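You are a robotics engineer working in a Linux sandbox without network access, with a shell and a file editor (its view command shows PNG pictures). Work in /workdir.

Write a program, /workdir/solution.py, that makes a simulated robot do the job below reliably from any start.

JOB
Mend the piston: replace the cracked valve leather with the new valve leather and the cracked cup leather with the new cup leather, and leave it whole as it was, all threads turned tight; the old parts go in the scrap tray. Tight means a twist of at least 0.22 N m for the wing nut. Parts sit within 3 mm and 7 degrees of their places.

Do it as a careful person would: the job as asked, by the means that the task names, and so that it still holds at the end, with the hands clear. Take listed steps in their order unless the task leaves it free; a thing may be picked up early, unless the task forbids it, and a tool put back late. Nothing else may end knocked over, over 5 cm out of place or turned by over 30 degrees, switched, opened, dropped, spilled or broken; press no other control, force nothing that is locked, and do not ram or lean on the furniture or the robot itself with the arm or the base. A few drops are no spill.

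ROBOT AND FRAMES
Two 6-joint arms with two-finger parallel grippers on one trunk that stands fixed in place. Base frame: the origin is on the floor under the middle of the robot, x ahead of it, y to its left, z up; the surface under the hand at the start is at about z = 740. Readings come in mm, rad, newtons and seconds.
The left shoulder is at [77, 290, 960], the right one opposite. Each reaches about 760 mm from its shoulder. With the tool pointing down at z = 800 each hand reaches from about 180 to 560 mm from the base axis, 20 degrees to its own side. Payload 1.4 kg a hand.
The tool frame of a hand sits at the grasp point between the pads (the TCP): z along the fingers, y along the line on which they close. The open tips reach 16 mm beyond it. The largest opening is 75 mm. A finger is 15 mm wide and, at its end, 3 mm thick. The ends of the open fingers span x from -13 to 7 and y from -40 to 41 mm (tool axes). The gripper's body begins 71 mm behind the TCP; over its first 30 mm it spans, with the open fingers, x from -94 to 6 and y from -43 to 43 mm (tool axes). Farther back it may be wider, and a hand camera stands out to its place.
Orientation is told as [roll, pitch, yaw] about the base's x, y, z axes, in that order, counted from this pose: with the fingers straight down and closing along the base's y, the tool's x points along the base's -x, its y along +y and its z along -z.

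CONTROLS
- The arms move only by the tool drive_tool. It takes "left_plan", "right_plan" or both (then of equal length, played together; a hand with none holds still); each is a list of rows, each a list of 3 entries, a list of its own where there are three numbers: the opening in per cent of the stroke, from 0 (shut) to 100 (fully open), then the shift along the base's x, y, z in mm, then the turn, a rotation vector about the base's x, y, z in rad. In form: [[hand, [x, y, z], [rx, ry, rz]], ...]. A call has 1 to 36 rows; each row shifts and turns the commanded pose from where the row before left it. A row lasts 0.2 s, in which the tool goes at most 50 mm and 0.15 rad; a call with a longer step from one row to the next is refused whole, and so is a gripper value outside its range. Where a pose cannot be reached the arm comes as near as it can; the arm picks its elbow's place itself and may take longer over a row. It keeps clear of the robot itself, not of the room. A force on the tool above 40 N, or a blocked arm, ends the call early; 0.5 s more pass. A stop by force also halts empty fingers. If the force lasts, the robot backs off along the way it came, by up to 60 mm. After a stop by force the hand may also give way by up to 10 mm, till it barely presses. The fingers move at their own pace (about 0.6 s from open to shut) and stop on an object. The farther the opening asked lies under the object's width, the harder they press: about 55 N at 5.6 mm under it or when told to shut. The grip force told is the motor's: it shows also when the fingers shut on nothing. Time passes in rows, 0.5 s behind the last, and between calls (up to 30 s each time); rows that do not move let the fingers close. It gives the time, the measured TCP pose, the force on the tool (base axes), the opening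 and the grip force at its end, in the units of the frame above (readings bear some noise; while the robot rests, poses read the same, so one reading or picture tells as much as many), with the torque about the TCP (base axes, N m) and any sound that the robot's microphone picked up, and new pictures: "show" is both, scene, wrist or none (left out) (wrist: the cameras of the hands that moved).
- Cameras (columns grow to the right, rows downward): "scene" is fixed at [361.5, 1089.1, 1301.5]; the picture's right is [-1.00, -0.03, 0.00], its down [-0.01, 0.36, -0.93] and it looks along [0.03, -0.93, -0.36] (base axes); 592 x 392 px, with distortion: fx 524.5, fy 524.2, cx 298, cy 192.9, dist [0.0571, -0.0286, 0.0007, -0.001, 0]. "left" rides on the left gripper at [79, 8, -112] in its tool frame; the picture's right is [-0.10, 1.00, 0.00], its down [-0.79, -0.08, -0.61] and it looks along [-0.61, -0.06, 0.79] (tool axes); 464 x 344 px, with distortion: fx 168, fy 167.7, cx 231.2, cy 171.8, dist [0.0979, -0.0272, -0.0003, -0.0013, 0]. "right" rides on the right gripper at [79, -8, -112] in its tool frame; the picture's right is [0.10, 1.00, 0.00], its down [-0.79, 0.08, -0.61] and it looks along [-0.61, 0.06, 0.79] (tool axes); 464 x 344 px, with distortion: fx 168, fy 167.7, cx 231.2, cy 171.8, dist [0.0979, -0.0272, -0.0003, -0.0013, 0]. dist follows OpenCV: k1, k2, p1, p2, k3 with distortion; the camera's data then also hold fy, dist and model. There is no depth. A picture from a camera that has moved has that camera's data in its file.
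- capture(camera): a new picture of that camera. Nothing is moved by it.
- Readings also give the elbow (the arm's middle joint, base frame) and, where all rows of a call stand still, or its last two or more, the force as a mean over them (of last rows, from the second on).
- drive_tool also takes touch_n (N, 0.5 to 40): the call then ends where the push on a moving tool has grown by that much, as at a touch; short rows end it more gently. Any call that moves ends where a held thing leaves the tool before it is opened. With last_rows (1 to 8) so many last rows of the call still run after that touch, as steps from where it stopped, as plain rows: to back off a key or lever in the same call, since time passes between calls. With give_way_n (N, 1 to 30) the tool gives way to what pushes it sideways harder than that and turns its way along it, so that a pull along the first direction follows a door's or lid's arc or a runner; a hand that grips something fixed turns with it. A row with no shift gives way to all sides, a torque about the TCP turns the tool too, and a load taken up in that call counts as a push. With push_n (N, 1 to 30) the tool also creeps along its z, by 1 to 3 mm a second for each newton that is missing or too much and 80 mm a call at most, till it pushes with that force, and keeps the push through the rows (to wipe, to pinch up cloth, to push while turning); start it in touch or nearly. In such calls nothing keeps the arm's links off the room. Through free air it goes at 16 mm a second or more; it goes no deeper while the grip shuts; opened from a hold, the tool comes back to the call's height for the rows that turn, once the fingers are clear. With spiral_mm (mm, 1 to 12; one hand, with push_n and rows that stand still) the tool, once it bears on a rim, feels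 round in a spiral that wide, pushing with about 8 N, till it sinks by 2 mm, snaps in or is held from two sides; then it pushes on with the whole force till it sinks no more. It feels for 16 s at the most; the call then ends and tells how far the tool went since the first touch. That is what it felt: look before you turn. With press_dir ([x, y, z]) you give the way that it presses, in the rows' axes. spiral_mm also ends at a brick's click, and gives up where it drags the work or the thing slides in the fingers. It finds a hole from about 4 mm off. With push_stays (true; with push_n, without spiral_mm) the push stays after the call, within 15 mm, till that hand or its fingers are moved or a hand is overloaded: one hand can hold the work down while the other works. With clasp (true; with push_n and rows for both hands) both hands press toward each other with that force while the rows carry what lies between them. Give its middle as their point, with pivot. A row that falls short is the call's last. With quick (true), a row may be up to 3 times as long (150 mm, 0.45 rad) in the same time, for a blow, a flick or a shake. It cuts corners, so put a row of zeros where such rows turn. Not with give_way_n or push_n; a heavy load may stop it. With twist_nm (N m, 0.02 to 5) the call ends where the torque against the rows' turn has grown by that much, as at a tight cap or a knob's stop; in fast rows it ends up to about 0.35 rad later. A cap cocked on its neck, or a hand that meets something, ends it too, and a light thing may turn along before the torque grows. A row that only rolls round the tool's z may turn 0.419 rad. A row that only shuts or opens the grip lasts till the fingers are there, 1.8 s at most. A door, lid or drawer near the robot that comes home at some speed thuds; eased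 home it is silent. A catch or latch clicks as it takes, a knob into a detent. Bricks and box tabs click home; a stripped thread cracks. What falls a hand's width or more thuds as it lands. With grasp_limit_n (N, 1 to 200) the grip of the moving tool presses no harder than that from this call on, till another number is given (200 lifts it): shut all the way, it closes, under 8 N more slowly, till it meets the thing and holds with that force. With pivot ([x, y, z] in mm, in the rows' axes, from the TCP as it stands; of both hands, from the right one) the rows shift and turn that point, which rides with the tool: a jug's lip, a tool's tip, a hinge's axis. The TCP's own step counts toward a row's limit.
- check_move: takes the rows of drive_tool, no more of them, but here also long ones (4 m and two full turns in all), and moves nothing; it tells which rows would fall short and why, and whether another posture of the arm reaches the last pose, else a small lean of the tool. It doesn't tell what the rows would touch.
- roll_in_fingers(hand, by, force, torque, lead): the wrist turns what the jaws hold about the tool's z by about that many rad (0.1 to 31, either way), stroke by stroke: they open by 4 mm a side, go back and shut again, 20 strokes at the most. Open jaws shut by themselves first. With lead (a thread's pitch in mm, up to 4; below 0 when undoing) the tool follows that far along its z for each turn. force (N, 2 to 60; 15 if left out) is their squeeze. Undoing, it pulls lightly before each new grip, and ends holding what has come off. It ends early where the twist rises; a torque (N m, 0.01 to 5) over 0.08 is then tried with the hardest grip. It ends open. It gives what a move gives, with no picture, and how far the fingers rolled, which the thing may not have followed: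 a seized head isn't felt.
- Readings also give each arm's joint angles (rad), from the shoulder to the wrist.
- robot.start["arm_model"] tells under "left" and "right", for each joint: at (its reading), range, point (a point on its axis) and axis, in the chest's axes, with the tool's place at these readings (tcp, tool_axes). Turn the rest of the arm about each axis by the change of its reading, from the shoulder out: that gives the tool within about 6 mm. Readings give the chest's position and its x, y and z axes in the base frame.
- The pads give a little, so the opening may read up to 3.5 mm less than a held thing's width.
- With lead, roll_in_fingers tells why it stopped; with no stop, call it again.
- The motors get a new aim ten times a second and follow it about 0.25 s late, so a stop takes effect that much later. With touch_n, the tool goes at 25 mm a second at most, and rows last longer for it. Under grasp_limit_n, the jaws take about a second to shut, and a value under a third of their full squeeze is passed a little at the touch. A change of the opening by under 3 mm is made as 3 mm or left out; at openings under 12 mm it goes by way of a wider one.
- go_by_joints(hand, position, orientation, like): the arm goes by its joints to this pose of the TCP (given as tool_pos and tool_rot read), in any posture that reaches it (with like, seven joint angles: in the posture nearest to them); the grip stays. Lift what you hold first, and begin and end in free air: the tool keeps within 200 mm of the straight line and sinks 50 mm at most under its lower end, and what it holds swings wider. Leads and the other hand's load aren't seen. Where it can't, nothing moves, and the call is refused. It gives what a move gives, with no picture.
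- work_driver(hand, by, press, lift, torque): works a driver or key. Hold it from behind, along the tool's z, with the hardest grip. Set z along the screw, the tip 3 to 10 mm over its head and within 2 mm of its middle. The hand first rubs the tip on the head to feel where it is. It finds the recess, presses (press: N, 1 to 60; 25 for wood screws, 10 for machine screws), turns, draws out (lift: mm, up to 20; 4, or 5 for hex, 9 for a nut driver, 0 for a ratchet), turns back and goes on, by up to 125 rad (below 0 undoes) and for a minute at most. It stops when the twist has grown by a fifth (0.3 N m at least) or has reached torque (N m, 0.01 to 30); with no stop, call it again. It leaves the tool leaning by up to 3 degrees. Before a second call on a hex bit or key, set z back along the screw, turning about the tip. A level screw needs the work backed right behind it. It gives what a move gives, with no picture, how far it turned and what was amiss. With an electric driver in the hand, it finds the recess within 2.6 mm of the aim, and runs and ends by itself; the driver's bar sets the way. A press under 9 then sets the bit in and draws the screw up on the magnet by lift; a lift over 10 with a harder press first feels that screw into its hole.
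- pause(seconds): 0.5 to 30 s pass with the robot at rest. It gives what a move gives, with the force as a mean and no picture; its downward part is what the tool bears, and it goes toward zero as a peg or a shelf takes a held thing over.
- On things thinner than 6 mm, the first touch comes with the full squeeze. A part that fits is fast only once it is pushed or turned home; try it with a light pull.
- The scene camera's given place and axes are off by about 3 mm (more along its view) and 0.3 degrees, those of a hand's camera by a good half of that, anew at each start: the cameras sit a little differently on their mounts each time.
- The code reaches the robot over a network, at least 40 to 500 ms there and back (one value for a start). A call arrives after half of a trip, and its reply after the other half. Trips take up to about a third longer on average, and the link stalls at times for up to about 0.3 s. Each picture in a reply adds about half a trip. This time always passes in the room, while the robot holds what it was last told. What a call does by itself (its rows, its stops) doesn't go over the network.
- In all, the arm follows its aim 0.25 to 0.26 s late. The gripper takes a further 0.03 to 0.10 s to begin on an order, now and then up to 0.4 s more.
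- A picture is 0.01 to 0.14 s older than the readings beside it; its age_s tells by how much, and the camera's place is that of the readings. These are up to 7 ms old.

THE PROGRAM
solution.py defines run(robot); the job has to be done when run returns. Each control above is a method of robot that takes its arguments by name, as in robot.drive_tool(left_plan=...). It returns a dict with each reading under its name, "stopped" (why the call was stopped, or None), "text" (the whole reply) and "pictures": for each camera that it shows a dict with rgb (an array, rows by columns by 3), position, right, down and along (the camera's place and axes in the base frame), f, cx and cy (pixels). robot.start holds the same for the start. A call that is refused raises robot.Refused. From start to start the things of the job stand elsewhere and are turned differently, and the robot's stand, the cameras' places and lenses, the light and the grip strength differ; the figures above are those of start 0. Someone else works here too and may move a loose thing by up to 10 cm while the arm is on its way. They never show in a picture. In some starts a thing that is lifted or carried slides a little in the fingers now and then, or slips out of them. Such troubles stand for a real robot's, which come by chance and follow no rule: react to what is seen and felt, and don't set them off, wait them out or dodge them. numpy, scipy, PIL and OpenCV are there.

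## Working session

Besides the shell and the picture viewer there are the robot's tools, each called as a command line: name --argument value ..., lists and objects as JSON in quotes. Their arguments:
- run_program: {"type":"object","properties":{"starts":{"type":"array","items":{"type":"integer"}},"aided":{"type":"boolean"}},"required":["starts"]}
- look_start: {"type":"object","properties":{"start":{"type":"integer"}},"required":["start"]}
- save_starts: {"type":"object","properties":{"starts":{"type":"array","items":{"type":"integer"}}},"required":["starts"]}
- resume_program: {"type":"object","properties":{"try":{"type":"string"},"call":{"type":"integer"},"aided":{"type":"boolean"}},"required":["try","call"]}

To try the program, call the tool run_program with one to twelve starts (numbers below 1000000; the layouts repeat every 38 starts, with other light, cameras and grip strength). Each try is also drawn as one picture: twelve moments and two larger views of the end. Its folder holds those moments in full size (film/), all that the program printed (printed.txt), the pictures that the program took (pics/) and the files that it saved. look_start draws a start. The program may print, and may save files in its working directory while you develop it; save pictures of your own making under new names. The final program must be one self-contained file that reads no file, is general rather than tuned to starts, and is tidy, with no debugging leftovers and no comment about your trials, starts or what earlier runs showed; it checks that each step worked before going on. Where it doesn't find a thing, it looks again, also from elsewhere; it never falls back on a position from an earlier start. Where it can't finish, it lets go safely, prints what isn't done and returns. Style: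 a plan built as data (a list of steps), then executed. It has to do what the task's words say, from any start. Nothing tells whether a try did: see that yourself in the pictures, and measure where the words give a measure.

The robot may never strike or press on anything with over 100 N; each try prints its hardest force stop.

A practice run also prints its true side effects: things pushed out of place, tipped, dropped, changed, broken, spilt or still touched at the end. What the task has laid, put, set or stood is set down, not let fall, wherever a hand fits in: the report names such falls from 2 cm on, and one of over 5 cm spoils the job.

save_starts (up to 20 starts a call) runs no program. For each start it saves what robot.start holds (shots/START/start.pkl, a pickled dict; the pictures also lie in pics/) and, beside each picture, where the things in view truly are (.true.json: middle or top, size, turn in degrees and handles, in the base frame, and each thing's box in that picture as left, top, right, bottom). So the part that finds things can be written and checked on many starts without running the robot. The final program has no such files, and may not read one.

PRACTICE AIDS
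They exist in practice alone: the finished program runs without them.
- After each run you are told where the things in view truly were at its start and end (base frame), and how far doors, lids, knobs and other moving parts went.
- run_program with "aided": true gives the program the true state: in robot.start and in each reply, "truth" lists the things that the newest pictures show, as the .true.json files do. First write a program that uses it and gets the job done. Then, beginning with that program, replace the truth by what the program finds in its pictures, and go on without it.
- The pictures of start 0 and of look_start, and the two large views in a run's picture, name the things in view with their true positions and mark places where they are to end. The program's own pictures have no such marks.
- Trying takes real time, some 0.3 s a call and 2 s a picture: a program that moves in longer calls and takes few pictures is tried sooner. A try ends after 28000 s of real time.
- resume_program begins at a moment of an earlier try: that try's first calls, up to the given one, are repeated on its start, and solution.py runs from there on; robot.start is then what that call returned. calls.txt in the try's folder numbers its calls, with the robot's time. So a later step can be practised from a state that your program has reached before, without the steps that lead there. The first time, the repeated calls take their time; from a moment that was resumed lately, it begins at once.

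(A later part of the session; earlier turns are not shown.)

```bash
cd /workdir; cat src/e_*.py src/f_*.py
```

```text
# ---------------------------------------------------------------- moving the arms

class Link:
    """The robot's controls, with the newest readings kept."""

    def __init__(self, robot):
        self.robot = robot
        self.readings = robot.start

    def call(self, control, **arguments):
        try:
            reply = getattr(self.robot, control)(**arguments)
        except self.robot.Refused as refusal:
            raise Trouble(f"the robot refused {control}: {refusal}") from refusal
        if "left_tool_pos" in reply:
            self.readings = reply
        return reply


@cache
def hand_points(*openings):
    """Points on the fingers at these openings, and round the hand's body and camera, in the tool frame."""
    points = [(x, y, z) for x in (-100, -72, -44, -16, 16) for y in (-70, -42, -14, 14, 42, 70) for z in (-58, -110)]
    points += [(79 + 32 * np.sin(slope), y, -112 + 32 * np.cos(slope)) for slope in (0, .7, 1.4) for y in (-30, 0, 30)]
    for z in (16, 12, 6, -2, -12, -24, -36, -48):
        near, far = 7 + .065 * (16 - z), -3 - .75 * (16 - z)
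        thickness = np.interp(-z, [-16, 18, 38, 48], [2.5, 6.5, 13.3, 20])
        section = [(near, 0), (near, thickness), ((near + far) / 2, .7 * thickness), (far, 0), (far, 2.5)]
        points += [(x, side * (opening / 2 + y), z) for x, y in section for opening in openings for side in (-1, 1)]
    return np.array(points)


class Arm:
    """One arm. Poses given to it and by it are true ones: its learnt error is allowed for."""
    STROKE = 75.
    TREMOR = np.array([.007, .009, -.009, .015, .015, .015])

    def __init__(self, link, scene, side):
        self.link, self.scene, self.side = link, scene, side
        self.sign = 1 if side == "left" else -1
        start = link.robot.start
        self.kinematics = Kinematics(start["arm_model"][side], np.array(start["chest position"]))
        picture = start["pictures"][side]
        axes = turn(turn_vector(np.array([picture["right"], picture["down"], picture["along"]]).T))
        self.mount = self.reading.inverse() @ Pose(picture["position"], axes)
        self.opening = self.STROKE
        self.command = self.reading
        self.calibrated = False
        self.hold = self.clasped = None

    def read(self, name):
        return np.array(self.link.readings[f"{self.side}_{name}"], float)

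    @property
    def reading(self):
        return Pose(self.read("tool_pos"), Rotation.from_euler("xyz", self.read("tool_rot")).as_matrix() @ FINGERS_DOWN)

    @property
    def angles(self):
        return self.read("joint angles")[Kinematics.JOINTS]

    @property
    def width(self):
        return float(self.read("grip_width"))

    @property
    def pose(self):
        return self.reading.nudged(self.scene.error(self, self.angles))

    @property
    def lag(self):
        """How far the tool is held above its command."""
        return self.reading.p[2] - self.command.p[2]

    def aim(self, pose):
        """What the readings must be for the tool to be truly at this pose."""
        return pose.nudged(-self.scene.error(self, self.kinematics.inverse(pose)[0]))

    def spare(self, pose):
        """How far inside the arm's reach a pose is."""
        return self.kinematics.inverse(self.aim(pose))[1]

    def rows(self, twists):
        opening = 100 * self.opening / self.STROKE
        return {self.side + "_plan": [[opening, twist[:3].tolist(), twist[3:].tolist()] for twist in twists]}

    def drive(self, twists, **options):
        """Runs rows of shifts and turns; returns why they ended early, or None."""
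        for first in range(0, len(twists), 36):
            before, batch = self.angles, twists[first:first + 36]
            reply = self.link.call("drive_tool", **self.rows(batch), **options)
            self.scene.fade(self, norm(self.angles - before))
            ended = reply["stopped"] or next((f"{key}: {reply[key]}" for key in reply if "out of reach" in key), None)
            if ended:
                self.command = self.reading
                return ended
            for twist in batch:
                self.command = self.command.nudged(twist)
        return None

    def follow(self, poses, pace=30., spin=.14, shake=0., rest=0, **options):
        """Goes through the poses at pace mm a row; returns why the move ended early, or None.

        A small shake of the joints keeps their friction from holding the tool off its way; over the rest rows
        at the end it dies away.
        """
        twists, last = [], self.command
        for aim in map(self.aim, poses):
            twist = last.twist_to(aim)
            count = int(max(norm(twist[:3]) / pace, norm(twist[3:]) / (.06 if shake else spin))) + 1
            twists += [twist / count] * count
            last = aim
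        sway = np.r_[[shake] * len(twists), np.linspace(shake or 1, 0, rest)]
        sway = np.diff(np.r_[0, sway[:-1] * (-1) ** np.arange(len(sway) - 1), 0])
        tremor = self.kinematics.forward(self.kinematics.inverse(last)[0])[1] @ self.TREMOR
        if spin > .15:
            options["quick"] = True
        return self.drive(np.r_[twists, np.zeros((rest, 6))] + sway[:, None] * tremor, **options)

    def go(self, *poses, **manner):
        ended = self.follow(poses, **manner)
        if self.hold and self.width < 8:
            raise Trouble(f"the {self.scene.in_hand.name} slipped out of the fingers")
        if ended:
            raise Trouble(f"the {self.side} arm was held up ({ended})")

    def bulk(self):
        """Points on the hand and its load, in the tool frame."""
        if self.hold:
            corners = self.scene.in_hand.corners[::3]
            return np.r_[hand_points(round(self.width)), self.hold(corners), self.hold(corners * (.4, .4, 1))]
        return hand_points(round(self.width), round(self.opening))

    def above(self, pose):
        """The pose, raised till the hand and its load are well clear of everything."""
        return pose + max(15 - self.scene.terrain().headroom(pose(self.bulk()), 14), 0) * UP

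    def rise(self):
        self.go(self.above(self.pose), pace=3, shake=.7, rest=3)

    def travel(self, goal):
        """Goes to the free air over a pose: up as far as need be, across by the joints, and down."""
        kinematics, terrain, bulk = self.kinematics, self.scene.terrain(), self.bulk()
        start, goal = self.pose, self.above(goal)
        for height in max(start.p[2], goal.p[2]) + np.arange(0, 130, 8):
            first, last = (kinematics.nearest(self.aim(end + (height - end.p[2]) * UP)) for end in (start, goal))
            way = [kinematics.forward(angles)[0].nudged(self.scene.error(self, angles))
                   for angles in np.linspace(first, last, int(norm((last - first) * (18, 12, 9, 3, 6, 7.5))) + 2)]
            if all(terrain.headroom(pose(bulk), 14) > 12 for pose in way):
                break
        self.go(*way, goal)

    def settle(self, pose, within=.7, pace=10., shake=0.):
        """Brings the tool to rest at a pose in free air, and learns how far off the command it comes to lie."""
        for _ in range(4):
            self.go(pose, pace=pace, shake=shake, rest=11)
            miss = self.command.twist_to(self.reading)
            if norm(miss[:3]) > 9:
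                raise Trouble(f"the {self.side} hand is held off its place")
            self.command = self.command.nudged(miss * (.7 if norm(miss[:3]) > 1.5 else .4))
            if norm(miss * (1, 1, .5, 30, 30, 10)) < within:
                return

    def grip(self, opening, force=200):
        """Moves the fingers and waits till they stand."""
        self.opening = opening
        for _ in range(4):
            self.drive(np.zeros((1, 6)), grasp_limit_n=force)
            if abs(self.width - opening) < 3 or self.read("grip_force") > 6:
                return

    def clasp(self, part, grip):
        self.clasped = grip
        self.grip(0, part.squeeze)
        if not -9 < self.width - grip.width < 5:
            raise Trouble(f"the fingers did not close on the {part.name}")

    def take_over(self, part, grasp):
        """Lifts a part that the fingers have closed on from the pose grasp, and looks how it is held."""
        self.hold, self.scene.in_hand = grasp.inverse() @ part.pose, part
        self.scene.on_rod.pop(part, None)
        self.rise()
        self.look()

    def let_go(self, opening):
        """Opens the fingers and draws the hand up. What it held has to be looked for."""
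        part = self.scene.in_hand
        if part:
            part.pose, part.sure = self.pose @ self.hold, False
            if self.width < 8:
                part.pose = Pose([*part.pose.p[:2], TABLE], turn(part.pose.yaw * UP))
        self.hold = self.scene.in_hand = None
        self.grip(min(opening, self.STROKE))
        self.rise()
        self.grip(self.STROKE)

    def look(self):
        """Takes a picture, and by it locates the hand, its load and the things in view."""
        picture = self.link.call("capture", camera=self.side)["pictures"][self.side]
        if not self.calibrated and not self.hold:
            self.calibrate(View(picture, self.mount, self.width))
        view = View(picture, self.mount, self.width)
        if self.hold:
            view.eye = self.hold.inverse() @ self.mount
            slide, agreement = self.scene.refit(self.scene.in_hand, view, Pose([0, 0, 0]))
            view.agreements[self.scene.in_hand] = agreement
            if agreement > SEEN:
                self.hold = self.hold @ slide
        self.scene.locate(self, view)
        self.scene.review(view)
        return view

    def calibrate(self, view):
        """Finds how the camera sits on the hand from where the fingers show."""
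        fingers = finger_outline(self.width)
        tool, agreement, _ = view.fit(lambda pose: fingers, Pose([0, 0, 0]), [2.5] * 3 + [.002] * 3, (8, 5, 3, 2), 0)
        if agreement > .6:
            self.mount, self.calibrated = tool.inverse() @ self.mount, True


# ---------------------------------------------------------------- choosing how to take and put a part

BODY_FRONT, TABLE_BACK = 175., 570.
EASY_PITCHES = (.15, .3, .45, .6, .75)
ALL_PITCHES = np.arange(-.7, .95, .1)


def strain(arm, pose, terrain, points):
    """How awkward a pose is for an arm: infinite where it is out of reach or the hand's points would hit something."""
    points = pose(points)
    if points[:, 0].min() < BODY_FRONT or terrain.headroom(points, 2) < -.2:
        return np.inf
    spare = min(arm.spare(pose), arm.spare(pose + 50 * UP))
    if spare < 4:
        return np.inf
    cramped = sum(terrain.headroom(points, margin) < -.2 for margin in (4, 7, 11))
    swing, pitch = wrap(pose.yaw - arm.kinematics.bearing(pose.p)), np.arcsin(-pose.R[2, 0])
    return (12 / spare + .7 * cramped + .3 * swing ** 2 + 2 * (pitch - .3) ** 2
            + max(points[:, 0].max() - TABLE_BACK, 0) / 100)


def pinch(point, yaw, pitch, depth, roll=0.):
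    """The tool's pose when its pads close on a point and its tips reach depth below that."""
    axes = turn(roll * np.array([np.cos(yaw), np.sin(yaw), 0])) @ grip_axes(yaw, pitch)
    from_tip = (depth - 4 * abs(np.sin(pitch))) / (np.cos(pitch) + .375 * np.sin(pitch))
    return Pose(point - axes @ (2 - .375 * from_tip, 0, 16 - from_tip), axes)


def vantage(arm, spot, height, swing=0.):
    """A pose from which the hand camera sees a spot on the table."""
    bearing = arm.kinematics.bearing(np.array(spot))
    for back in np.arange(0, 900, 10):
        place = np.r_[spot[:2], TABLE + height] - back * height / 150 * np.array([np.cos(bearing), np.sin(bearing), 0])
        pose = Pose(np.maximum(place, (300, -np.inf, 0)), grip_axes(bearing + swing, min(.1 + back / 200, .65)))
        if arm.spare(pose) > 15:
            break
    return pose


@dataclass
class Taking:
    """A way to take a part. work_out sets its pose and cost by where things are now."""
    arm: Arm
    part: Part
    yaw: float
    pitch: float
    slack: float

    def work_out(self, terrain):
        self.grip, yaw = min(self.part.grips(), key=lambda way: abs(wrap(way[1] - self.yaw)))
        self.opening = min(self.grip.width + self.slack, Arm.STROKE)
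        point, axis = self.part.pose(self.grip.height * UP), self.part.pose.R[:, 2]
        roll = np.arctan((np.sin(yaw) * axis[0] - np.cos(yaw) * axis[1]) / np.copysign(abs(axis[2]) + .01, axis[2]))
        points = hand_points(self.grip.width, self.opening)
        self.pose = pinch(point, yaw, self.pitch, self.grip.depth, roll)
        lack = np.clip(1.5 - terrain.headroom(self.pose(points), 2), 0, self.grip.depth - 1.3)
        self.pose = pinch(point, yaw, self.pitch, self.grip.depth - lack, roll)
        self.cost = np.inf if abs(roll) > .32 else strain(self.arm, self.pose, terrain, points)
        self.cost += .3 * lack + 3 * abs(roll) + 8 / self.slack
        return self


@dataclass
class Spot:
    """A place for a part's middle to rest over, in the frame of a landmark."""
    landmark: Thing
    point: np.ndarray
    cost: float = 0.
    on_rod: bool = False


@dataclass
class Putting:
    """A way to put a part on a spot, turned to axes. work_out sets its pose and cost by where things are now."""
    arm: Arm
    part: Part
    width: float
    spot: Spot
    axes: np.ndarray

    def work_out(self, terrain, hold):
        resting = self.spot.landmark.pose @ self.part.resting(self.spot.point, self.axes) @ hold.inverse()
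        self.opening = min(self.width + 11, Arm.STROKE)
        points = hand_points(self.width, self.opening)
        lack = np.clip(1 - terrain.headroom(resting(points), 2), 0, 12)
        self.pose = resting + lack * UP
        self.cost = strain(self.arm, self.pose, terrain, points) + .2 * lack + self.spot.cost
        return self


def cheapest(ways):
    return min((way for way in ways if way.cost < np.inf), key=lambda way: way.cost, default=None)


def rod_spots(scene, part):
    return [Spot(scene.stand, part.loose_level * UP, on_rod=True)]


def tray_spots(scene, part):
    """Places towards the tray's ends, on its floor or else on what lies there."""
    points = np.array([(x, y, 0.) for x in (-14, 14) for y in (-40, -31, 31, 40)])
    points[:, 2] = scene.terrain(part).height(scene.tray.pose(points), part.radius + 2) - TABLE
    return [Spot(scene.tray, point, 3. * (point[2] > Tray.FLOOR + 1)) for point in points]


def table_spots(scene, part):
    """Free places on the table between the robot and the stand, where both arms reach."""
    points = np.array([(x, y, TABLE) for x in range(310, 411, 20) for y in range(-200, 201, 20)])
    points = points[scene.terrain(part).height(points, part.radius + 24) == TABLE]
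    costs = norm(points[:, :2] - (370, scene.stand.pose.p[1] / 2), axis=1) / 100
    return [Spot(scene.stand, scene.stand.pose.inverse()(points[k]), costs[k]) for k in np.argsort(costs)[:12:2]]


def plan_putting(arm, part, width, hold, spots, terrain):
    """The easiest way to put a part on one of the spots: upright, or off the rod as nearly upright as may be."""
    ways = [Putting(arm, part, width, spot, turn((part.home_yaw + yaw) * UP)).work_out(terrain, hold)
            for spot in spots for yaw in YAWS]
    if any(spot.on_rod for spot in spots):
        for way in ways[::12]:
            way.cost -= .5
        return cheapest(ways)
    for pitch in sorted(ALL_PITCHES, key=lambda pitch: -(grip_axes(0, pitch) @ hold.R)[2, 2]):
        if cheapest(ways):
            break
        ways = [Putting(arm, part, width, spot, grip_axes(yaw, pitch) @ hold.R).work_out(terrain, hold)
                for spot in spots for yaw in YAWS[::2]]
    return cheapest(ways)


def plan_taking(arms, part, spots, terrain):
    """The way to take a part from which it is put on one of the spots most easily, or None."""
    pitches = ALL_PITCHES if part.pose.tilt > .5 else EASY_PITCHES
    ways = [Taking(arm, part, yaw, pitch, slack).work_out(terrain)
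            for arm in arms for _, yaw in part.grips() for pitch in pitches for slack in (18, 10)]
    sequels, best = {}, None
    for way in sorted(ways, key=lambda way: way.cost):
        if way.cost >= (best.cost if best else np.inf):
            break
        hold = way.pose.inverse() @ part.pose
        kind = way.arm, *np.round(hold.R[:, 2] * 8)
        if kind not in sequels:
            putting = plan_putting(way.arm, part, way.grip.width, hold, spots, terrain)
            sequels[kind] = putting.cost + 12 * Pose(UP, putting.axes).tilt if putting else np.inf
        way.cost += sequels[kind]
        best = cheapest(filter(None, [best, way]))
    return best


def plan_strokes(arms, nut, terrain):
    """The arm, pitch and middle yaw with which the nut is turned by half turns most easily."""
    point, points = nut.pose(nut.HUB.height * UP), hand_points(nut.HUB.width, NutTurner.OPENING)

    def cost(way):
        arm, pitch, middle = way
        return sum(strain(arm, pinch(point, middle + swing, pitch, nut.HUB.depth), terrain, points)
                   for swing in np.linspace(-1.72, 1.72, 7))

    best = min(((arm, pitch, arm.kinematics.bearing(point) + swing) for arm in arms for pitch in (.2, .3, .4, .5)
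                for swing in (-.25, 0, .25)), key=cost)
    if cost(best) == np.inf:
        raise Trouble("no arm can turn the wing nut")
    return best
```

```bash
cd /workdir; cat src/g_*.py; cat dev/spy.py dev/log.py dev/build.sh dev/sub.py
```

```text
# ---------------------------------------------------------------- the job

class NutTurner:
    """Turns the wing nut on the rod by its hub, half a turn a stroke. Turning to the left undoes it."""
    OPENING = 62.
    TIGHT = .3

    def __init__(self, arm, pitch, middle, nut):
        self.arm, self.pitch, self.middle, self.nut, self.scene = arm, pitch, middle, nut, arm.scene
        self.level, self.yaw = self.scene.on_rod[nut].p[2], middle
        arm.opening = self.OPENING
        arm.travel(self.pose(middle, self.level))
        self.inspect(nut.UPRIGHT)
        arm.travel(self.pose(middle, self.level))

    def pose(self, yaw, level):
        return pinch(self.scene.stand.pose((level + self.nut.HUB.height) * UP), yaw, self.pitch, self.nut.HUB.depth)

    def inspect(self, attitudes):
        """Looks how the wings stand, and whether the nut is as high as its turns say."""
        pose, agreement = self.scene.fit_on_rod(self.nut, self.arm.look(), self.level, attitudes)
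        if agreement < SEEN + .05:
            raise Trouble("the wing nut does not show on the rod")
        self.level = np.clip(self.level, pose.p[2] - TABLE - 1.5, pose.p[2] - TABLE + 1.5)
        self.scene.mount(self.nut, self.level, pose.yaw - self.scene.stand.pose.yaw)

    def swing(self, yaw, rise=0., press=0., spin=.3, **options):
        """Swings the hand round the rod; returns why it ended early, or None."""
        count = int(abs(yaw - self.yaw) / (spin - .01)) + 2
        way = np.linspace((self.yaw, self.level - press), (yaw, self.level - press + rise), count)[1:]
        ended = self.arm.follow([self.pose(*station) for station in way], spin=spin, **options)
        self.yaw = self.middle + wrap(self.arm.pose.yaw - self.middle) if ended else yaw
        if ended and "torque grew" not in ended:
            raise Trouble(f"the hand was held up at the wing nut ({ended})")
        return ended

    def seize(self, sense):
        """Takes the hub anew, as far back as a stroke in this sense can begin."""
        def start():
            return self.middle + wrap(self.nut.pose.yaw - self.middle + .15 * sense, np.pi) - .15 * sense

        self.arm.grip(self.OPENING)
        self.swing(start())
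        self.inspect([self.scene.on_rod[self.nut].R])
        if abs(start() - self.yaw) > .3:
            self.swing(start())
        self.yaw = start()
        self.arm.settle(self.pose(self.yaw, self.level), 2)
        self.arm.clasp(self.nut, self.nut.HUB)

    def turn_to(self, yaw, **manner):
        begun = self.yaw
        ended = self.swing(yaw, (yaw - begun) * THREAD_PITCH / (2 * np.pi), **manner)
        self.level = np.clip(self.level + (self.yaw - begun) * THREAD_PITCH / (2 * np.pi), self.nut.level,
                             self.nut.loose_level)
        self.scene.mount(self.nut, self.level, self.yaw - self.scene.stand.pose.yaw)
        return ended

    def undo(self):
        """Turns the nut till a light pull shows it free of the thread; it stays in the fingers."""
        for _ in range(22):
            self.seize(1)
            self.turn_to(self.middle + np.pi / 2)
            if self.level > self.nut.loose_level - 1:
                height = self.arm.pose.p[2]
                self.arm.follow([self.pose(self.yaw, self.level + 14)], pace=1.5, shake=.7, rest=4)
                if self.arm.pose.p[2] > height + 6 or self.arm.width < 8:
                    self.arm.take_over(self.nut, self.pose(self.yaw, self.level))
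                    return
                self.arm.go(self.pose(self.yaw, self.level))
        raise Trouble("the wing nut does not come off")

    def twist(self):
        return self.arm.read("wrist_torque")[2]

    def tighten(self):
        """Runs the nut down and turns it on in small steps till it bears the twist; tells whether it did."""
        running = []
        for _ in range(24):
            self.seize(-1)
            starting, ending = self.level > self.nut.loose_level - 1.4, self.level < self.nut.level + 2.4
            stopped = self.turn_to(self.middle - np.pi / 2, press=3 * starting, spin=.14 if starting or ending else .3,
                                   twist_nm=self.TIGHT)
            idle = max(np.median(running), .05) if running else .12
            if not stopped and self.twist() < idle + .12:
                running.append(self.twist())
                continue
            borne = 0
            for yaw in np.arange(self.yaw - .025, max(self.yaw - .9, self.middle - 1.72), -.025):
                self.turn_to(yaw, spin=.14)
                borne += self.twist() > idle + self.TIGHT
                if borne == 3 or self.twist() > idle + 1.6 * self.TIGHT:
                    self.arm.grip(self.OPENING)
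                    self.arm.rise()
                    self.inspect(self.nut.UPRIGHT)
                    return self.level < self.nut.level + 1.5
        return False


class Mender:
    """The robot's skills for this job. One arm works at a time, while the other waits at its side."""
    LOOKOUTS = [(400, 150), (400, -150), (300, 0), (520, 0), (500, 280), (500, -280), (300, 300), (300, -300),
                (640, 140), (640, -140)]

    def __init__(self, robot):
        self.nut, self.seat = WingNut("wing nut", BRASS), Seat("valve seat", BRASS)
        self.old_cup, self.new_cup = CupLeather("cracked cup leather", GREY), CupLeather("new cup leather", TAN)
        self.old_valve = ValveLeather("cracked valve leather", GREY)
        self.new_valve = ValveLeather("new valve leather", TAN)
        self.scene = Scene([self.nut, self.seat, self.old_cup, self.old_valve, self.new_cup, self.new_valve])
        for part in (self.old_valve, self.seat, self.old_cup, self.nut):
            self.scene.mount(part, part.level)
        link = Link(robot)
        self.arms = [Arm(link, self.scene, side) for side in ("left", "right")]
        self.at_work = list(self.arms)

    def use(self, arm):
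        """Sends every arm but this one to wait at its side."""
        for other in [other for other in self.at_work if other is not arm]:
            other.opening = Arm.STROKE
            other.travel(Pose([290, other.sign * 420, 960], grip_axes(other.sign * .4, 0)))
        self.at_work = [arm] if arm else []
        return arm

    def glance(self, arm):
        """Takes a picture and searches it for whatever is missing."""
        view = arm.look()
        for mark in self.scene.landmarks:
            if not mark.sure and self.scene.discover(mark, view):
                self.scene.locate(arm, view)
        for part in self.scene.parts:
            if not part.sure:
                self.scene.seek(part, view)
        return view

    def look_at(self, spot, height, swing=0., arm=None):
        arm = self.use(arm or min(self.arms, key=lambda arm: self.remoteness(arm, spot)))
        arm.travel(vantage(arm, spot, height, swing))
        return self.glance(arm)

    def remoteness(self, arm, spot):
        return 0 if arm.hold else norm(arm.kinematics.points[0, :2] - spot[:2]) + 150 * (arm not in self.at_work)

    def survey(self):
        """Finds the stand with each hand's camera, and looks at it from several sides to learn that arm's error."""
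        for arm in self.arms:
            spots = [spot for spot in self.LOOKOUTS if spot[1] * arm.sign >= 0]
            if not any(self.look_at(spot, 230, arm=arm).agreements.get(self.scene.stand, 0) > SURE for spot in spots):
                raise Trouble("the piston is nowhere to be seen")
            for swing in (-.7, .7):
                self.look_at(self.scene.stand.pose.p, 140, swing, arm)
        for thing in (self.scene.tray, self.new_valve, self.new_cup):
            self.find(thing)
        return True

    def find(self, thing):
        """Looks where a thing was, and then all over the table, till it is plainly seen."""
        tried = []
        last = thing.pose.p[:2] if thing.pose else np.array(self.LOOKOUTS[0])
        for spot in sorted(self.LOOKOUTS, key=lambda spot: norm(last - spot)):
            while not thing.sure and thing.pose and all(norm(thing.pose.p - place) > 20 for place in tried):
                tried.append(thing.pose.p)
                for swing in (0, -.9, .9):
                    if not thing.sure:
                        self.look_at(thing.pose.p, 110, swing)
            if thing.sure:
                return
            self.look_at(spot, 200)
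        raise Trouble(f"the {thing.name} is nowhere to be seen")

    def confirm(self, arm, thing):
        self.glance(arm)
        if not thing.sure:
            raise Trouble(f"the {thing.name} is no longer where it was")

    def take(self, taking):
        arm, part = self.use(taking.arm), taking.part

        def checked_pose(leeway):
            planned = taking.pose
            self.confirm(arm, part)
            if taking.work_out(self.scene.terrain(part)).cost == np.inf or norm(taking.pose.p - planned.p) > leeway:
                raise Trouble(f"the {part.name} cannot be taken as planned")
            return taking.pose

        arm.opening = taking.opening
        arm.travel(taking.pose)
        arm.go(arm.above(checked_pose(25)), pace=10)
        arm.settle(taking.pose, 2, pace=4, shake=.7)
        arm.settle(checked_pose(6))
        arm.clasp(part, taking.grip)
        arm.take_over(part, taking.pose)

    def put(self, arm, places):
        """Puts what an arm holds on one of the places, lets go and looks how it lies."""
        part, terrain = self.scene.in_hand, self.scene.terrain()
        putting = plan_putting(arm, part, arm.clasped.width, arm.hold, places(self.scene, part), terrain)
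        if not putting:
            raise Trouble(f"the {part.name} cannot be put down as it is held")

        def checked_pose():
            planned = putting.pose
            self.confirm(arm, putting.spot.landmark)
            if putting.work_out(self.scene.terrain(), arm.hold).cost == np.inf or norm(putting.pose.p - planned.p) > 25:
                raise Trouble(f"the {part.name} cannot be put down as planned")
            return putting.pose

        arm.travel(putting.pose)
        arm.go(arm.above(checked_pose()), pace=10)
        if putting.spot.on_rod:
            self.thread(arm, part, checked_pose, putting.pose)
        arm.go(putting.pose + -1.5 * UP, pace=3, shake=.7, rest=4)
        if arm.lag > 5:
            raise Trouble(f"the {part.name} does not go down to its place")
        arm.let_go(putting.opening)
        self.glance(arm)
        self.find(part)

    @staticmethod
    def thread(arm, part, checked_pose, pose):
        """Brings the rod's end into the hole of a held part, feeling round for it if it is missed."""
        def entry(pose):
            return pose + (TABLE + ROD_TOP - part.bore - (pose @ arm.hold).p[2]) * UP

        arm.settle(entry(pose) + 7 * UP, 2)
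        mouth = entry(checked_pose())
        arm.settle(mouth + 6 * UP)
        arm.go(mouth + -8 * UP, pace=1, shake=.7, rest=4)
        for radius in (2, 3.5, 5):
            if arm.lag > 5:
                circle = [mouth + (radius * np.cos(yaw), radius * np.sin(yaw), -6) for yaw in YAWS]
                arm.go(*circle, mouth + -8 * UP, pace=2, shake=.7, rest=4)
        if arm.lag > 5:
            raise Trouble(f"the {part.name} does not go on the rod")

    def bring(self, part, places):
        """Brings a part to one of the places or, if no arm can do that at once, to where that will be easier."""
        self.find(part)
        terrain = self.scene.terrain(part)
        for goal in (places, table_spots):
            taking = plan_taking(self.arms, part, goal(self.scene, part), terrain)
            if taking:
                self.take(taking)
                self.put(taking.arm, goal)
                return
        part.sure = part in self.scene.on_rod
        raise Trouble(f"no hand can get at the {part.name}")

    def recover(self):
        """Draws the hands up after trouble, and sets down what they still hold."""
        for arm in self.at_work:
            if arm.hold and arm.width > 8:
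                arm.rise()
                self.put(arm, table_spots)
            elif arm.hold or arm.opening < 8:
                arm.let_go(max(arm.width + 12, 30))
            else:
                arm.rise()

    def give_up(self):
        """Sets down what is held and draws the hands clear, as far as that can be done."""
        for action in (self.recover, self.recover, self.withdraw):
            try:
                action()
            except Trouble as trouble:
                print(f"While letting go: {trouble}.")

    def nut_turner(self):
        arm, pitch, middle = plan_strokes(self.arms, self.nut, self.scene.terrain(self.nut))
        return NutTurner(self.use(arm), pitch, middle, self.nut)

    # The steps of the plan. Each tells whether its aim is met, and is called again till it is.

    def lay_aside(self, part):
        self.find(part)
        if part is self.nut and part in self.scene.on_rod:
            turner = self.nut_turner()
            part.home_yaw = self.scene.on_rod[part].yaw
            turner.undo()
            self.put(turner.arm, table_spots)
        elif not self.lies_aside(part):
            self.bring(part, table_spots)
        return self.lies_aside(part)

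    def lies_aside(self, part):
        return norm((part.middle - self.scene.stand.pose.p)[:2]) > 55 and part.pose.tilt < .5

    def scrap(self, part):
        self.find(part)
        self.find(self.scene.tray)
        if not self.scene.tray.holds(part):
            self.bring(part, tray_spots)
        return self.scene.tray.holds(part)

    def fit(self, part):
        self.find(part)
        if part not in self.scene.on_rod:
            self.bring(part, rod_spots)
        return part in self.scene.on_rod

    def tighten(self):
        return self.nut_turner().tighten()

    def check_scrap(self, *parts):
        self.look_at(self.scene.tray.pose.p, 130)
        return all([self.scrap(part) for part in parts])

    def withdraw(self):
        self.use(None)
        return True


@dataclass
class Step:
    aim: str
    skill: object
    parts: tuple = ()


def make_plan(mender):
    return [
        Step("find the piston, the new leathers and the scrap tray", mender.survey),
        Step("take off the wing nut", mender.lay_aside, (mender.nut,)),
        Step("put the cracked cup leather in the scrap tray", mender.scrap, (mender.old_cup,)),
        Step("take off the valve seat", mender.lay_aside, (mender.seat,)),
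        Step("put the cracked valve leather in the scrap tray", mender.scrap, (mender.old_valve,)),
        Step("put the new valve leather on the rod", mender.fit, (mender.new_valve,)),
        Step("put the valve seat back", mender.fit, (mender.seat,)),
        Step("put the new cup leather on the rod", mender.fit, (mender.new_cup,)),
        Step("put the wing nut back", mender.fit, (mender.nut,)),
        Step("turn the wing nut tight", mender.tighten),
        Step("see that the cracked leathers lie in the tray", mender.check_scrap, (mender.old_cup, mender.old_valve)),
        Step("draw the hands clear", mender.withdraw),
    ]


def carry_out(mender, step):
    """Tries a step till it has worked; tells whether it did."""
    troubled = False
    for _ in range(9):
        try:
            if troubled:
                mender.recover()
            troubled = False
            if step.skill(*step.parts):
                return True
        except Trouble as trouble:
            print(f"While trying to {step.aim}: {trouble}.")
            troubled = True
    return False


def run(robot):
    mender = Mender(robot)
    plan = make_plan(mender)
    while plan and carry_out(mender, plan[0]):
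        plan.pop(0)
    if plan:
        mender.give_up()
        print("Not done: " + "; ".join(step.aim for step in plan) + ".")
    else:
        print("The piston is mended.")
SHORT={"piston's stand":'st','scrap tray':'tr','peg board':'bd','wing nut':'nut','valve seat':'seat','cracked cup leather':'ocup','cracked valve leather':'oval','new cup leather':'ncup','new valve leather':'nval'}
HOOK=[None]; ORIGIN=[]
def report(arm,view,tag):
    sc=arm.scene; out=[]
    if not ORIGIN and 'wing nut' in REC.truth: ORIGIN.append(np.array(REC.truth['wing nut']['centre'][:2]))
    off=np.r_[sc.stand.pose.p[:2]-ORIGIN[0],0] if ORIGIN and sc.stand.pose else np.zeros(3)
    for k,a in view.agreements.items():
        if isinstance(k,tuple): out.append(f'{SHORT[k[0].name]}@rod {a:.2f}'); continue
        s=f"{SHORT[k.name]}{'' if k.sure else '?'}{'*' if k is sc.in_hand else ''} {a:.2f}"; t=REC.truth.get(k.name)
        if t and k.pose:
            e=(k.middle if isinstance(k,Part) else k.pose.p)-off-t['centre']
            if isinstance(k,Part):
                s+=f"({e[0]:.0f},{e[1]:.0f},{e[2]:.0f})"+(f"T{np.degrees(k.pose.tilt):.0f}/{t['tilt']}" if t['tilt']>2 or k.pose.tilt>.04 else '')
                if k.sure and norm(e)>8: s+='WRONG'
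            elif norm(e[:2])>5: s+=f"({e[0]:.0f},{e[1]:.0f})"+('WRONG' if k.sure and norm(e[:2])>10 else '')
        out.append(s)
    note(f'  {tag}{len(REC.log)-1} {arm.side[0]}',' '.join(out))
    if HOOK[0]: HOOK[0](arm,view,tag,len(REC.log)-1)
def spy(cls,name,before=None,after=None):
    f=getattr(cls,name)
    def g(*a,**k):
        if before: before(*a,**k)
        r=f(*a,**k)
        if after: after(r,*a,**k)
        return r
    setattr(cls,name,g)
INGLANCE=[0]
spy(Arm,'look',after=lambda v,a: INGLANCE[0] or report(a,v,'L'))
spy(Mender,'glance',before=lambda m,a: INGLANCE.__setitem__(0,1),after=lambda v,m,a:(INGLANCE.__setitem__(0,0),report(a,v,'G')))
spy(Mender,'take',before=lambda m,t: note(' TAKE',t.part.name,t.arm.side,f'yaw {t.yaw:.2f} pitch {t.pitch:.2f} slack {t.slack} cost {t.cost:.1f}',t.pose.p,tr(t.part.name)))
spy(Mender,'put',before=lambda m,a,p: note(' PUT',p.__name__,a.hold.p,a.hold.R[:,2]))
spy(Arm,'clasp',after=lambda r,a,p,g: note(' CLASP',a.width,a.read('grip_force'),tr(p.name)))
spy(Arm,'let_go',before=lambda a,o: note(' LETGO lag',round(a.lag,1),a.scene.in_hand and tr(a.scene.in_hand.name)))
spy(Scene,'fit_on_rod',after=lambda r,s,p,v,l,at: isinstance(p,WingNut) and note(f'  nut on rod {r[1]:.2f} level {l:.1f} seen {r[0].p[2]-740:.1f} yaw {np.degrees(r[0].yaw):.0f}',tr('wing nut')))
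_print=print
def print(*a):
    note('!!',*a); _print(f'#{len(REC.log)-1}',' '.join(map(str,a)).replace('While trying to ','')[-90:])
_carry=carry_out
def carry_out(m,s):
    global M; M=m
    note('STEP',s.aim,'t',m.arms[0].link.readings['t'],'#',len(REC.log)-1); return _carry(m,s)
main=run
run=logged(main)
import pickle, zlib, time, traceback
np.set_printoptions(precision=2,suppress=True,linewidth=170)
NOTES=[]
def note(*a): NOTES.append(' '.join(str(x) for x in a))
class Rec:
    def __init__(s,r): s.r=r; s.start=r.start; s.Refused=r.Refused; s.log=[('start',{},r.start)]; s.truth={}; s.keep(r.start)
    def keep(s,o):
        for t in o.get('truth') or []:
            if 'centre' in t: s.truth[t['name']]=t
    def __getattr__(s,n):
        def f(**k):
            o=getattr(s.r,n)(**k); s.log.append((n,k,o)); s.keep(o)
            h='left' if 'left_plan' in k or 'left' in (k.get('hand'),k.get('camera')) else 'right'
            if n!='capture' and h+'_tool_pos' in o:
                rows=k.get(h+'_plan'); 
                d='' if not rows else f"{len(rows)}r g{rows[-1][0]*.75:.0f} d{np.sum([r[1] for r in rows],0).round(1)} rz{sum(r[2][2] for r in rows):.2f}"
                ex=[(a,b) for a,b in o.items() if not a.startswith(('left_','right_','chest')) and 'allow' not in a and a not in('t','text','truth','pictures','stopped')]
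                note(f"   #{len(s.log)-1} t{o['t']} {h[0]} {d}",{a:b for a,b in k.items() if 'plan' not in a} or '','->',o[h+'_tool_pos'],'F',o[h+'_ft_force'],'Tz',o[h+'_wrist_torque'][2],'w',o[h+'_grip_width'],o[h+'_grip_force'],o['stopped'] or '',ex or '')
            elif n=='capture': note(f"   #{len(s.log)-1} capture {k['camera']}")
            return o
        return f
def logged(fn):
    def run(robot):
        global REC
        REC=Rec(robot)
        try: fn(REC)
        except Exception: note(traceback.format_exc()); print(traceback.format_exc()[-300:])
        finally:
            if not getattr(robot,'__dict__',{}).get('replay'):
                open('notes.txt','w').write('\n'.join(NOTES)+'\n'); pickle.dump(REC.log,open('log.pkl','wb'))
    return run
def tr(name):
    t=REC.truth.get(name); return t and (t['centre'],t['yaw'],t['tilt'],t['foot_top_z'])
class Replay:
    """gives the logged replies for the first n calls, then the live robot"""
    def __init__(s,live,path,n):
        s.live=live; s.L=pickle.load(open(path,'rb')); s.n=n; s.i=0; s.start=s.L[0][2]
        s.Refused=live.Refused if live else type('Refused',(Exception,),{}); s.replay=live is None
    def __getattr__(s,name):
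        def f(**k):
            s.i+=1
            if s.i<=s.n and s.i<len(s.L):
                assert s.L[s.i][0]==name,('replay diverged',s.i,name,s.L[s.i][0])
                return s.L[s.i][2]
            if s.live is None: raise SystemExit
            return getattr(s.live,name)(**k)
        return f
def resumed(fn,path,n):
    inner=logged(fn)
    return lambda robot: inner(Replay(robot,path,n))
#!/bin/bash
cd /workdir; cat src/[a-z]_*.py dev/log.py dev/spy.py > solution.py
if [ -n "$1" ]; then echo "run=resumed(main,'/workdir/runs/$1/log.pkl',$2)" >> solution.py; fi
python3 -c "exec(open('solution.py').read())" && python3 -m pyflakes <(cat src/[a-z]_*.py) 2>/dev/null; wc -l solution.py
def sub(f,a,b):
    f=f if '/' in f else __import__('glob').glob(f'/workdir/src/{f}_*.py')[0]
    s=open(f).read(); assert s.count(a)==1,(s.count(a),a); open(f,'w').write(s.replace(a,b))
def cut(f,a,b,new):
    import glob; f=glob.glob(f'/workdir/src/{f}_*.py')[0]; s=open(f).read(); i=s.index(a); j=s.index(b,i) if b else len(s); open(f,'w').write(s[:i]+new+s[j:])
```

```bash
cd /workdir; cat tmp/lib.py tmp/t2.py tmp/getviews2.py tmp/plantest.py; diff src_v1/d_scene.py src/d_scene.py | head -150; ls runs
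```

```text
import os; os.environ['OMP_NUM_THREADS']='1'
import pickle,sys,time,glob
for f in sorted(glob.glob('/workdir/src/[a-z]_*.py')): exec(open(f).read())
exec(open('/workdir/tmp/show.py').read()); sys.path.insert(0,'/workdir/tmp'); from mont import mont
np.set_printoptions(precision=2,suppress=True,linewidth=200); cv2.setNumThreads(1)
SH={'nut':'wing nut','seat':'valve seat','ocup':'cracked cup leather','oval':'cracked valve leather','ncup':'new cup leather','nval':'new valve leather'}
@cache
def views(run): return {v['n']:v for v in pickle.load(open(f'/workdir/tmp/views_{run}.pkl','rb'))}
def load(run,n):
    v=views(run)[n]
    P=dict(nut=WingNut('wing nut',BRASS),seat=Seat('valve seat',BRASS),ocup=CupLeather('cracked cup leather',GREY),oval=ValveLeather('cracked valve leather',GREY),ncup=CupLeather('new cup leather',TAN),nval=ValveLeather('new valve leather',TAN))
    sc=Scene(list(P.values()))
    for m,p in zip(sc.landmarks,v['marks']): m.pose=p and Pose(*p); m.sure=True
    view=View(v['pic'],Pose(*v['mount']),v['width']); view.eye=Pose(*v['eye']); view.raw=v['pic']['rgb']; view.n=n; view.v=v
    off=np.r_[v['stand'][:2]-v['origin'][0],0]
    for p in P.values():
        t=v['truth'].get(p.name) or next((w['truth'][p.name] for w in views(run).values() if p.name in w['truth']),None); p.truth=t
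        if t:
            R=turn(np.radians(t['yaw'])*UP)@turn([np.radians(t['tilt']),0,0]); p.true=t['centre']+off
            p.pose=Pose(p.true-R[:,2]*p.height/2,R); p.sure=True
            if v['parts'][p.name][2]: sc.on_rod[p]=sc.stand.pose.inverse()@p.pose
            if v['held']==p.name: sc.in_hand=p
    return sc,P,view
exec(open('/workdir/tmp/lib.py').read())
for run,ns,ks in [('4',(16,18,20),'ncup nval seat nut ocup oval'),('4',(3,5,7),'ncup nval'),('4',(10,12,14),'ncup nval'),('0',(3,5,7),'ncup nval'),('0',(10,12,14),'ncup nval'),('0',(16,18,20),'ncup nval seat nut ocup oval'),('0',(22,24,26),'ncup nval'),('0',(54,57),'ncup nval'),('0',(206,208,217),'seat'),('4',(255,257,259),'seat'),('4',(283,286),'seat'),('4',(233,235),'seat'),('0',(188,190,193),'seat nut'),('22',(3,5,7),'ncup nval'),('22',(10,12,14),'ncup nval')]:
  for k in ks.split():
    L=[load('014_start'+run,n) for n in ns]; sc,P,_=L[-1]; p=P[k]; on=p in sc.on_rod
    if on:
        p=type(p)(p.name,p.contrast); p.true=P[k].true; p.truth=P[k].truth; sc.parts.append(p)
    p.pose=None; p.sure=False
    t0=time.time(); f=sc.seek(p,[l[2] for l in L])
    print(run,ns,k,'ABSENT' if on else '',p.sure,f'{f.agreement:.2f} ev {f.evidence:.0f}',[(round(a,2),c) for a,c in f.shown.values()],f.pose and f.pose(p.height/2*UP)-p.true,f.pose and f"T{np.degrees(f.pose.tilt):.0f}/{p.truth['tilt']}",f'{time.time()-t0:.1f}s')
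import sys,pickle,numpy as np,builtins
for run in sys.argv[1:]:
    g={'__name__':'builtins'}
    exec(open(f'runs/{run}/solution.py').read(),g)
    out=[]
    def hook(arm,v,tag,n):
        R=g['REC']; o=R.log[-1][2]; sc=arm.scene; P=lambda p:p and (p.p,p.R)
        out.append(dict(n=n,tag=tag,side=arm.side,pic=o['pictures'][arm.side],mount=P(arm.mount),width=arm.width,eye=P(v.eye),stand=sc.state[42:45].copy(),marks=[P(m.pose) for m in sc.landmarks],truth=dict(R.truth),origin=g['ORIGIN'][:1],
            parts={p.name:(P(p.pose),p.sure,p in sc.on_rod) for p in sc.parts},held=sc.in_hand and sc.in_hand.name,hold=P(arm.hold)))
    g['HOOK'][0]=hook; g['_print']=lambda *a:0
    try: g['logged'](g['main'])(g['Replay'](None,f'runs/{run}/log.pkl',10**6))
    except SystemExit: pass
    pickle.dump(out,open(f'tmp/views_{run}.pkl','wb')); print(run,len(out),out[-1]['n'])
import pickle,sys,time,glob,json
for f in sorted(glob.glob('src/[a-z]_*.py')): exec(open(f).read())
np.set_printoptions(precision=2,suppress=True,linewidth=200)
class R: pass
def truth(n):
    T={}
    for f in glob.glob(f'shots/{n}/pics/*.true.json'):
        for t in json.load(open(f))['things']:
            if 'centre' in t: T[t['name']]=t
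    if 'peg board' not in T:
        v=T['new valve leather']; a=np.radians(v['yaw']+90); T['peg board']=dict(centre=[v['centre'][0]+42*np.cos(a),v['centre'][1]+42*np.sin(a)],foot_top_z=[740],yaw=v['yaw'])
    return T
for n in (map(int,sys.argv[1:]) if sys.argv[1:] else range(38)):
    r=R(); r.start=pickle.load(open(f'shots/{n}/start.pkl','rb')); m=Mender(r); sc=m.scene; T=truth(n)
    P=lambda name,dy=90: Pose([*T[name]['centre'][:2],T[name]['foot_top_z'][0]],turn(np.radians(T[name]['yaw']+dy)*UP))
    sc.put(sc.stand,P('wing nut')); sc.put(sc.tray,P('scrap tray')); sc.put(sc.board,P('peg board'))
    for p in list(sc.on_rod): sc.mount(p,p.level,np.pi/2*(p is m.nut))
    m.nut.home_yaw=np.pi/2
    for p in (m.new_cup,m.new_valve): p.pose=P(p.name); p.sure=True
    t=T['new cup leather']
    if t['tilt']>3:
        l=sc.board.pose.inverse()(t['centre']); d=np.array([np.sign(l[0]),0,0]) if abs(l[0])-82>abs(l[1])-125 else np.array([0,np.sign(l[1]),0])
        Rr=turn(np.cross(UP,sc.board.pose.R@d)*np.radians(t['tilt'])); m.new_cup.pose=Pose(np.array(t['centre'])-Rr[:,2]*7.2,Rr)
    t0=time.time(); out=[]
    try: a,p,mid=plan_strokes(m.arms,m.nut,sc.terrain(m.nut)); out.append(f'{a.side[0]}{p}')
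    except Trouble: out.append('NOSTROKE')
    for part,places in [(m.nut,table_spots),(m.old_cup,tray_spots),(m.seat,table_spots),(m.old_valve,tray_spots),(m.new_valve,rod_spots),(m.seat,rod_spots),(m.new_cup,rod_spots),(m.nut,rod_spots)]:
        s=''
        for k in range(3):
            ter=sc.terrain(part)
            for goal in (places,table_spots):
                tk=plan_taking(m.arms,part,goal(sc,part),ter)
                if tk: break
            else: s+='FAIL'; break
            hold=tk.pose.inverse()@part.pose; sc.on_rod.pop(part,None)
            pt=plan_putting(tk.arm,part,tk.grip.width,hold,goal(sc,part),ter); part.pose=pt.spot.landmark.pose@part.resting(pt.spot.point,pt.axes)
            s+=f"{tk.arm.side[0]}{tk.pitch*100:.0f}:{tk.cost:.1f}"+(f'T{part.pose.tilt:.1f}' if part.pose.tilt>.01 else '')
            part.pose=pt.spot.landmark.pose@Pose(pt.spot.point,turn(part.pose.yaw*UP))
            if goal is places:
                if goal is rod_spots: sc.mount(part,part.level)
                break
            s+='>'
        out.append(s)
    print(n,sc.stand.pose.p[:2],' '.join(out),f'{time.time()-t0:.0f}s',flush=True)
62,74c62,70
<     def hidden(self, thing, points, eye):
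<         """Which points of a thing are hidden from the eye by other things."""
<         hidden = np.zeros(len(points), bool)
<         for other in self.others(thing):
<             inward = other.pose.inverse()
<             local, local_eye = inward(points), inward(eye)
<             for x, y, radius, foot, top in other.drums():
<                 hidden |= behind_drum(local - (x, y, 0), local_eye - (x, y, 0), radius + 1.5, foot, top - .5)
<         return hidden
< 
<     def outline(self, thing, pose, view):
<         edges = thing.outline(pose.inverse()(view.eye.p))
<         return edges if thing is self.in_hand else edges[~self.hidden(thing, pose(edges.point), view.eye.p)]
---
>     def outline(self, thing):
>         """A function of a thing's pose and an eye's place that gives its edges, less those that others hide."""
>         screens = Terrain([] if thing is self.in_hand else self.others(thing)).screens
> 
>         def visible(pose, eye):
>             edges = thing.outline(pose.inverse()(eye))
>             return edges[~behind_drums(pose(edges.point), eye, screens)]
> 
>         return visible
92c88
<             samples = {mark: view.place(self.outline(mark, mark.pose, view), mark.pose) for mark in marks}
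---
>             samples = {mark: view.place(self.outline(mark)(mark.pose, view.eye.p), mark.pose) for mark in marks}
139,179c135,140
<         leeway = [20, 20, 20, .06, .06, .2]
<         fits = [view.fit(lambda pose: self.outline(mark, pose, view), guess, leeway, (9, 6, 4, 3, 2))
<                 for yaws in np.radians(np.arange(-87, 90, 6)).reshape(5, -1)
<                 for guess in view.candidates(mark.plan_view, yaws, mark.blur, 2)]
<         pose, agreement, count = max(fits, key=lambda fit: fit[1] * min(fit[2], 70))
<         if agreement > SURE and count > 35:
<             self.put(mark, pose)
<         return agreement > SURE and count > 35
< 
<     def fit(self, part, view, guess, leeway, reaches=(6, 4, 2.5, 2)):
<         """The part's pose near the guess, and its agreement, which is lowered where little of the part shows."""
<         pose, agreement, count = view.fit(lambda pose: self.outline(part, pose, view), guess, leeway, reaches)
<         return pose, agreement * min(count / 40, 1)
< 
<     def refit(self, part, view, guess):
<         """Fits a part at the guessed height and tilt, unless it fits clearly better at another."""
<         snug, snug_agreement = self.fit(part, view, guess, self.SNUG)
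<         loose, agreement = self.fit(part, view, snug, self.LOOSE)
<         return (loose, agreement - .1) if agreement - .1 > snug_agreement else (snug, snug_agreement)
< 
<     def resting_fits(self, part, view, middle, attitudes):
<         """Fits of a part that shows at this point and rests on something in one of these attitudes."""
<         terrain, ray, fits = self.terrain(part), middle - view.eye.p, []
<         for axes in attitudes:
<             rise = part.resting(np.zeros(3), axes)(part.height / 2 * UP)
<             for floor in TABLE + np.array([0., 4., 10., 30.]):
<                 place = middle + ray * (floor + rise[2] - middle[2]) / ray[2] - rise
<                 if terrain.height(place, 0) - 2 < floor < terrain.height(place, 6) + 2:
<                     fits.append(self.refit(part, view, part.resting(place, axes)))
<         return fits
< 
<     def plainly_shown(self, part, view):
<         edges = view.place(self.outline(part, part.pose, view), part.pose)
<         return len(edges) >= 40 and unit(view.eye.p - part.pose.p)[2] > .5
< 
<     def follow(self, part, view):
<         """Fits a loose part near where it was."""
<         hinge, tilt = unit(np.cross(UP, part.pose.R[:, 2])), part.pose.tilt
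<         near = [turn(hinge * (stable - tilt)) @ part.pose.R for stable in part.STABLE_TILTS if abs(stable - tilt) < .4]
<         pose, agreement = self.fit(part, view, part.pose, self.LOOSE)
<         return max(self.resting_fits(part, view, part.middle, near) + [(pose, agreement - .1)], key=second)
---
>         fit = best(fit_outline([view], self.outline(mark), guess, [20, 20, 20, .06, .06, .2], (9, 6, 4, 3, 2))
>                    for yaws in np.radians(np.arange(-87, 90, 6)).reshape(5, -1)
>                    for guess in view.candidates(mark.plan_view, yaws, mark.blur, 2))
>         if fit.agreement > SURE:
>             self.put(mark, fit.pose)
>         return fit.agreement > SURE
182c143
<         """Checks the loose parts that the picture should show."""
---
>         """Checks the loose parts that the picture should show, and notes the exact places of the near ones."""
184,207c145,186
<             if part.sure and part not in (*self.on_rod, self.in_hand) and self.plainly_shown(part, view):
<                 pose, agreement = self.follow(part, view)
<                 view.agreements[part] = agreement
<                 part.sure = agreement > SEEN
<                 if part.sure:
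<                     part.pose = pose
< 
<     def fit_on_rod(self, part, view, level, attitudes):
<         """Fits a part on the rod near a level."""
<         return max((self.fit(part, view, self.stand.pose @ Pose(level * UP, axes), self.THREADED) for axes in attitudes),
<                    key=second)
< 
<     def seek(self, part, view):
<         """Searches the whole picture for a part, lying in any way or sitting on the rod."""
<         middles = [pose.p + part.height / 2 * UP for pose in view.candidates(part.plan_view, [0.], 5., 6)]
<         fits = [fit for middle in middles for fit in self.resting_fits(part, view, middle, part.UPRIGHT + part.UPSET)]
<         if part.pose:
<             fits.append(self.follow(part, view))
<             if max(map(second, fits)) < CERTAIN:
<                 fits += [fit for middle in middles for fit in self.resting_fits(part, view, middle, part.TUMBLED)]
<         taken = [other.middle for other in self.others(*self.landmarks) if other.sure and other is not self.in_hand]
<         fits = [fit for fit in fits if all(norm(fit[0](part.height / 2 * UP) - other) > 8 for other in taken)]
<         pose, agreement = max(fits, key=second, default=(None, 0))
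<         view.agreements[part] = agreement
---
>             if part.sure and part not in (*self.on_rod, self.in_hand) and unit(view.eye.p - part.pose.p)[2] > .25:
>                 fit = fit_outline([view], self.outline(part), part.pose, self.SNUG)
>                 if fit.count >= 40 and norm(view.eye.p - part.pose.p) < 230:
>                     view.agreements[part] = fit.agreement
>                     part.sure = fit.agreement > SEEN
>                     part.pose = fit.pose if part.sure else part.pose
> 
>     def fit_on_rod(self, part, views, level, attitudes):
>         return best(fit_outline(views, self.outline(part), self.stand.pose @ Pose(level * UP, axes), self.THREADED)
>                     for axes in attitudes)
> 
>     def seek(self, part, views):
>         """Searches pictures taken from several sides for a part, lying in any way or sitting on the rod."""
>         outline, terrain = self.outline(part), self.terrain(part)
>         taken = [other.middle for other in self.others(part, *self.landmarks) if other.sure]
> 
>         def guesses(view, middle, attitudes):
>             ray = middle - view.eye.p
>             for axes in attitudes:
>                 rise = part.resting(np.zeros(3), axes)(part.height / 2 * UP)
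>                 for floor in TABLE + np.array([0., 4., 10., 30.]):
>                     place = middle + ray * (floor + rise[2] - middle[2]) / ray[2] - rise
>                     leaning = 12 * (.1 < abs(axes[2, 2]) < .99)
>                     if terrain.height(place, 0) - 2 - leaning < floor < terrain.height(place, 6) + 2:
>                         yield fit_outline([view], outline, part.resting(place, axes), self.SNUG, (6, 3))
> 
>         def settled(fit):
>             loose = fit_outline(views, outline, fit.pose, self.LOOSE, (7, 5, 3, 2))
>             fits = [fit_outline(views, outline, pose, self.SNUG, (3, 2)) for pose in part.settled(loose.pose, terrain)]
>             return next((fit for fit in best(fits, 1) if fit.agreement > loose.agreement - .07), loose)
> 
>         def winner(fits):
>             return best(fit for fit in fits if all(norm(fit.pose(part.height / 2 * UP) - at) > 12 for at in taken))
> 
>         sightings = [(view, pose.p + part.height / 2 * UP) for view in views
>                      for pose in view.candidates(part.plan_view, [0.], 5., 4)]
>         fits = [settled(fit) for sighting in sightings for fit in best(guesses(*sighting, part.UPRIGHT), 2)]
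>         if winner(fits).agreement < .6 or winner(fits).pose.tilt > .1:
>             fits += [settled(fit) for sighting in sightings for fit in best(guesses(*sighting, part.TUMBLED), 3)]
>         fit = winner(fits)
>         if fit.pose and part.SIDED:
>             fit = best([fit, settled(Fit(fit.pose @ Pose(part.height * UP, turn([np.pi, 0, 0])), {}))])
209,222c188,196
003_start22
004_start22
004_start3
004_start5
005_start2
006_start2
007_start2
007_start22
008_start2
009_start2
010_start22
010_start3
010_start40
010_start78
011_start22
012_start22
013_start22
014_start0
014_start22
014_start4
```

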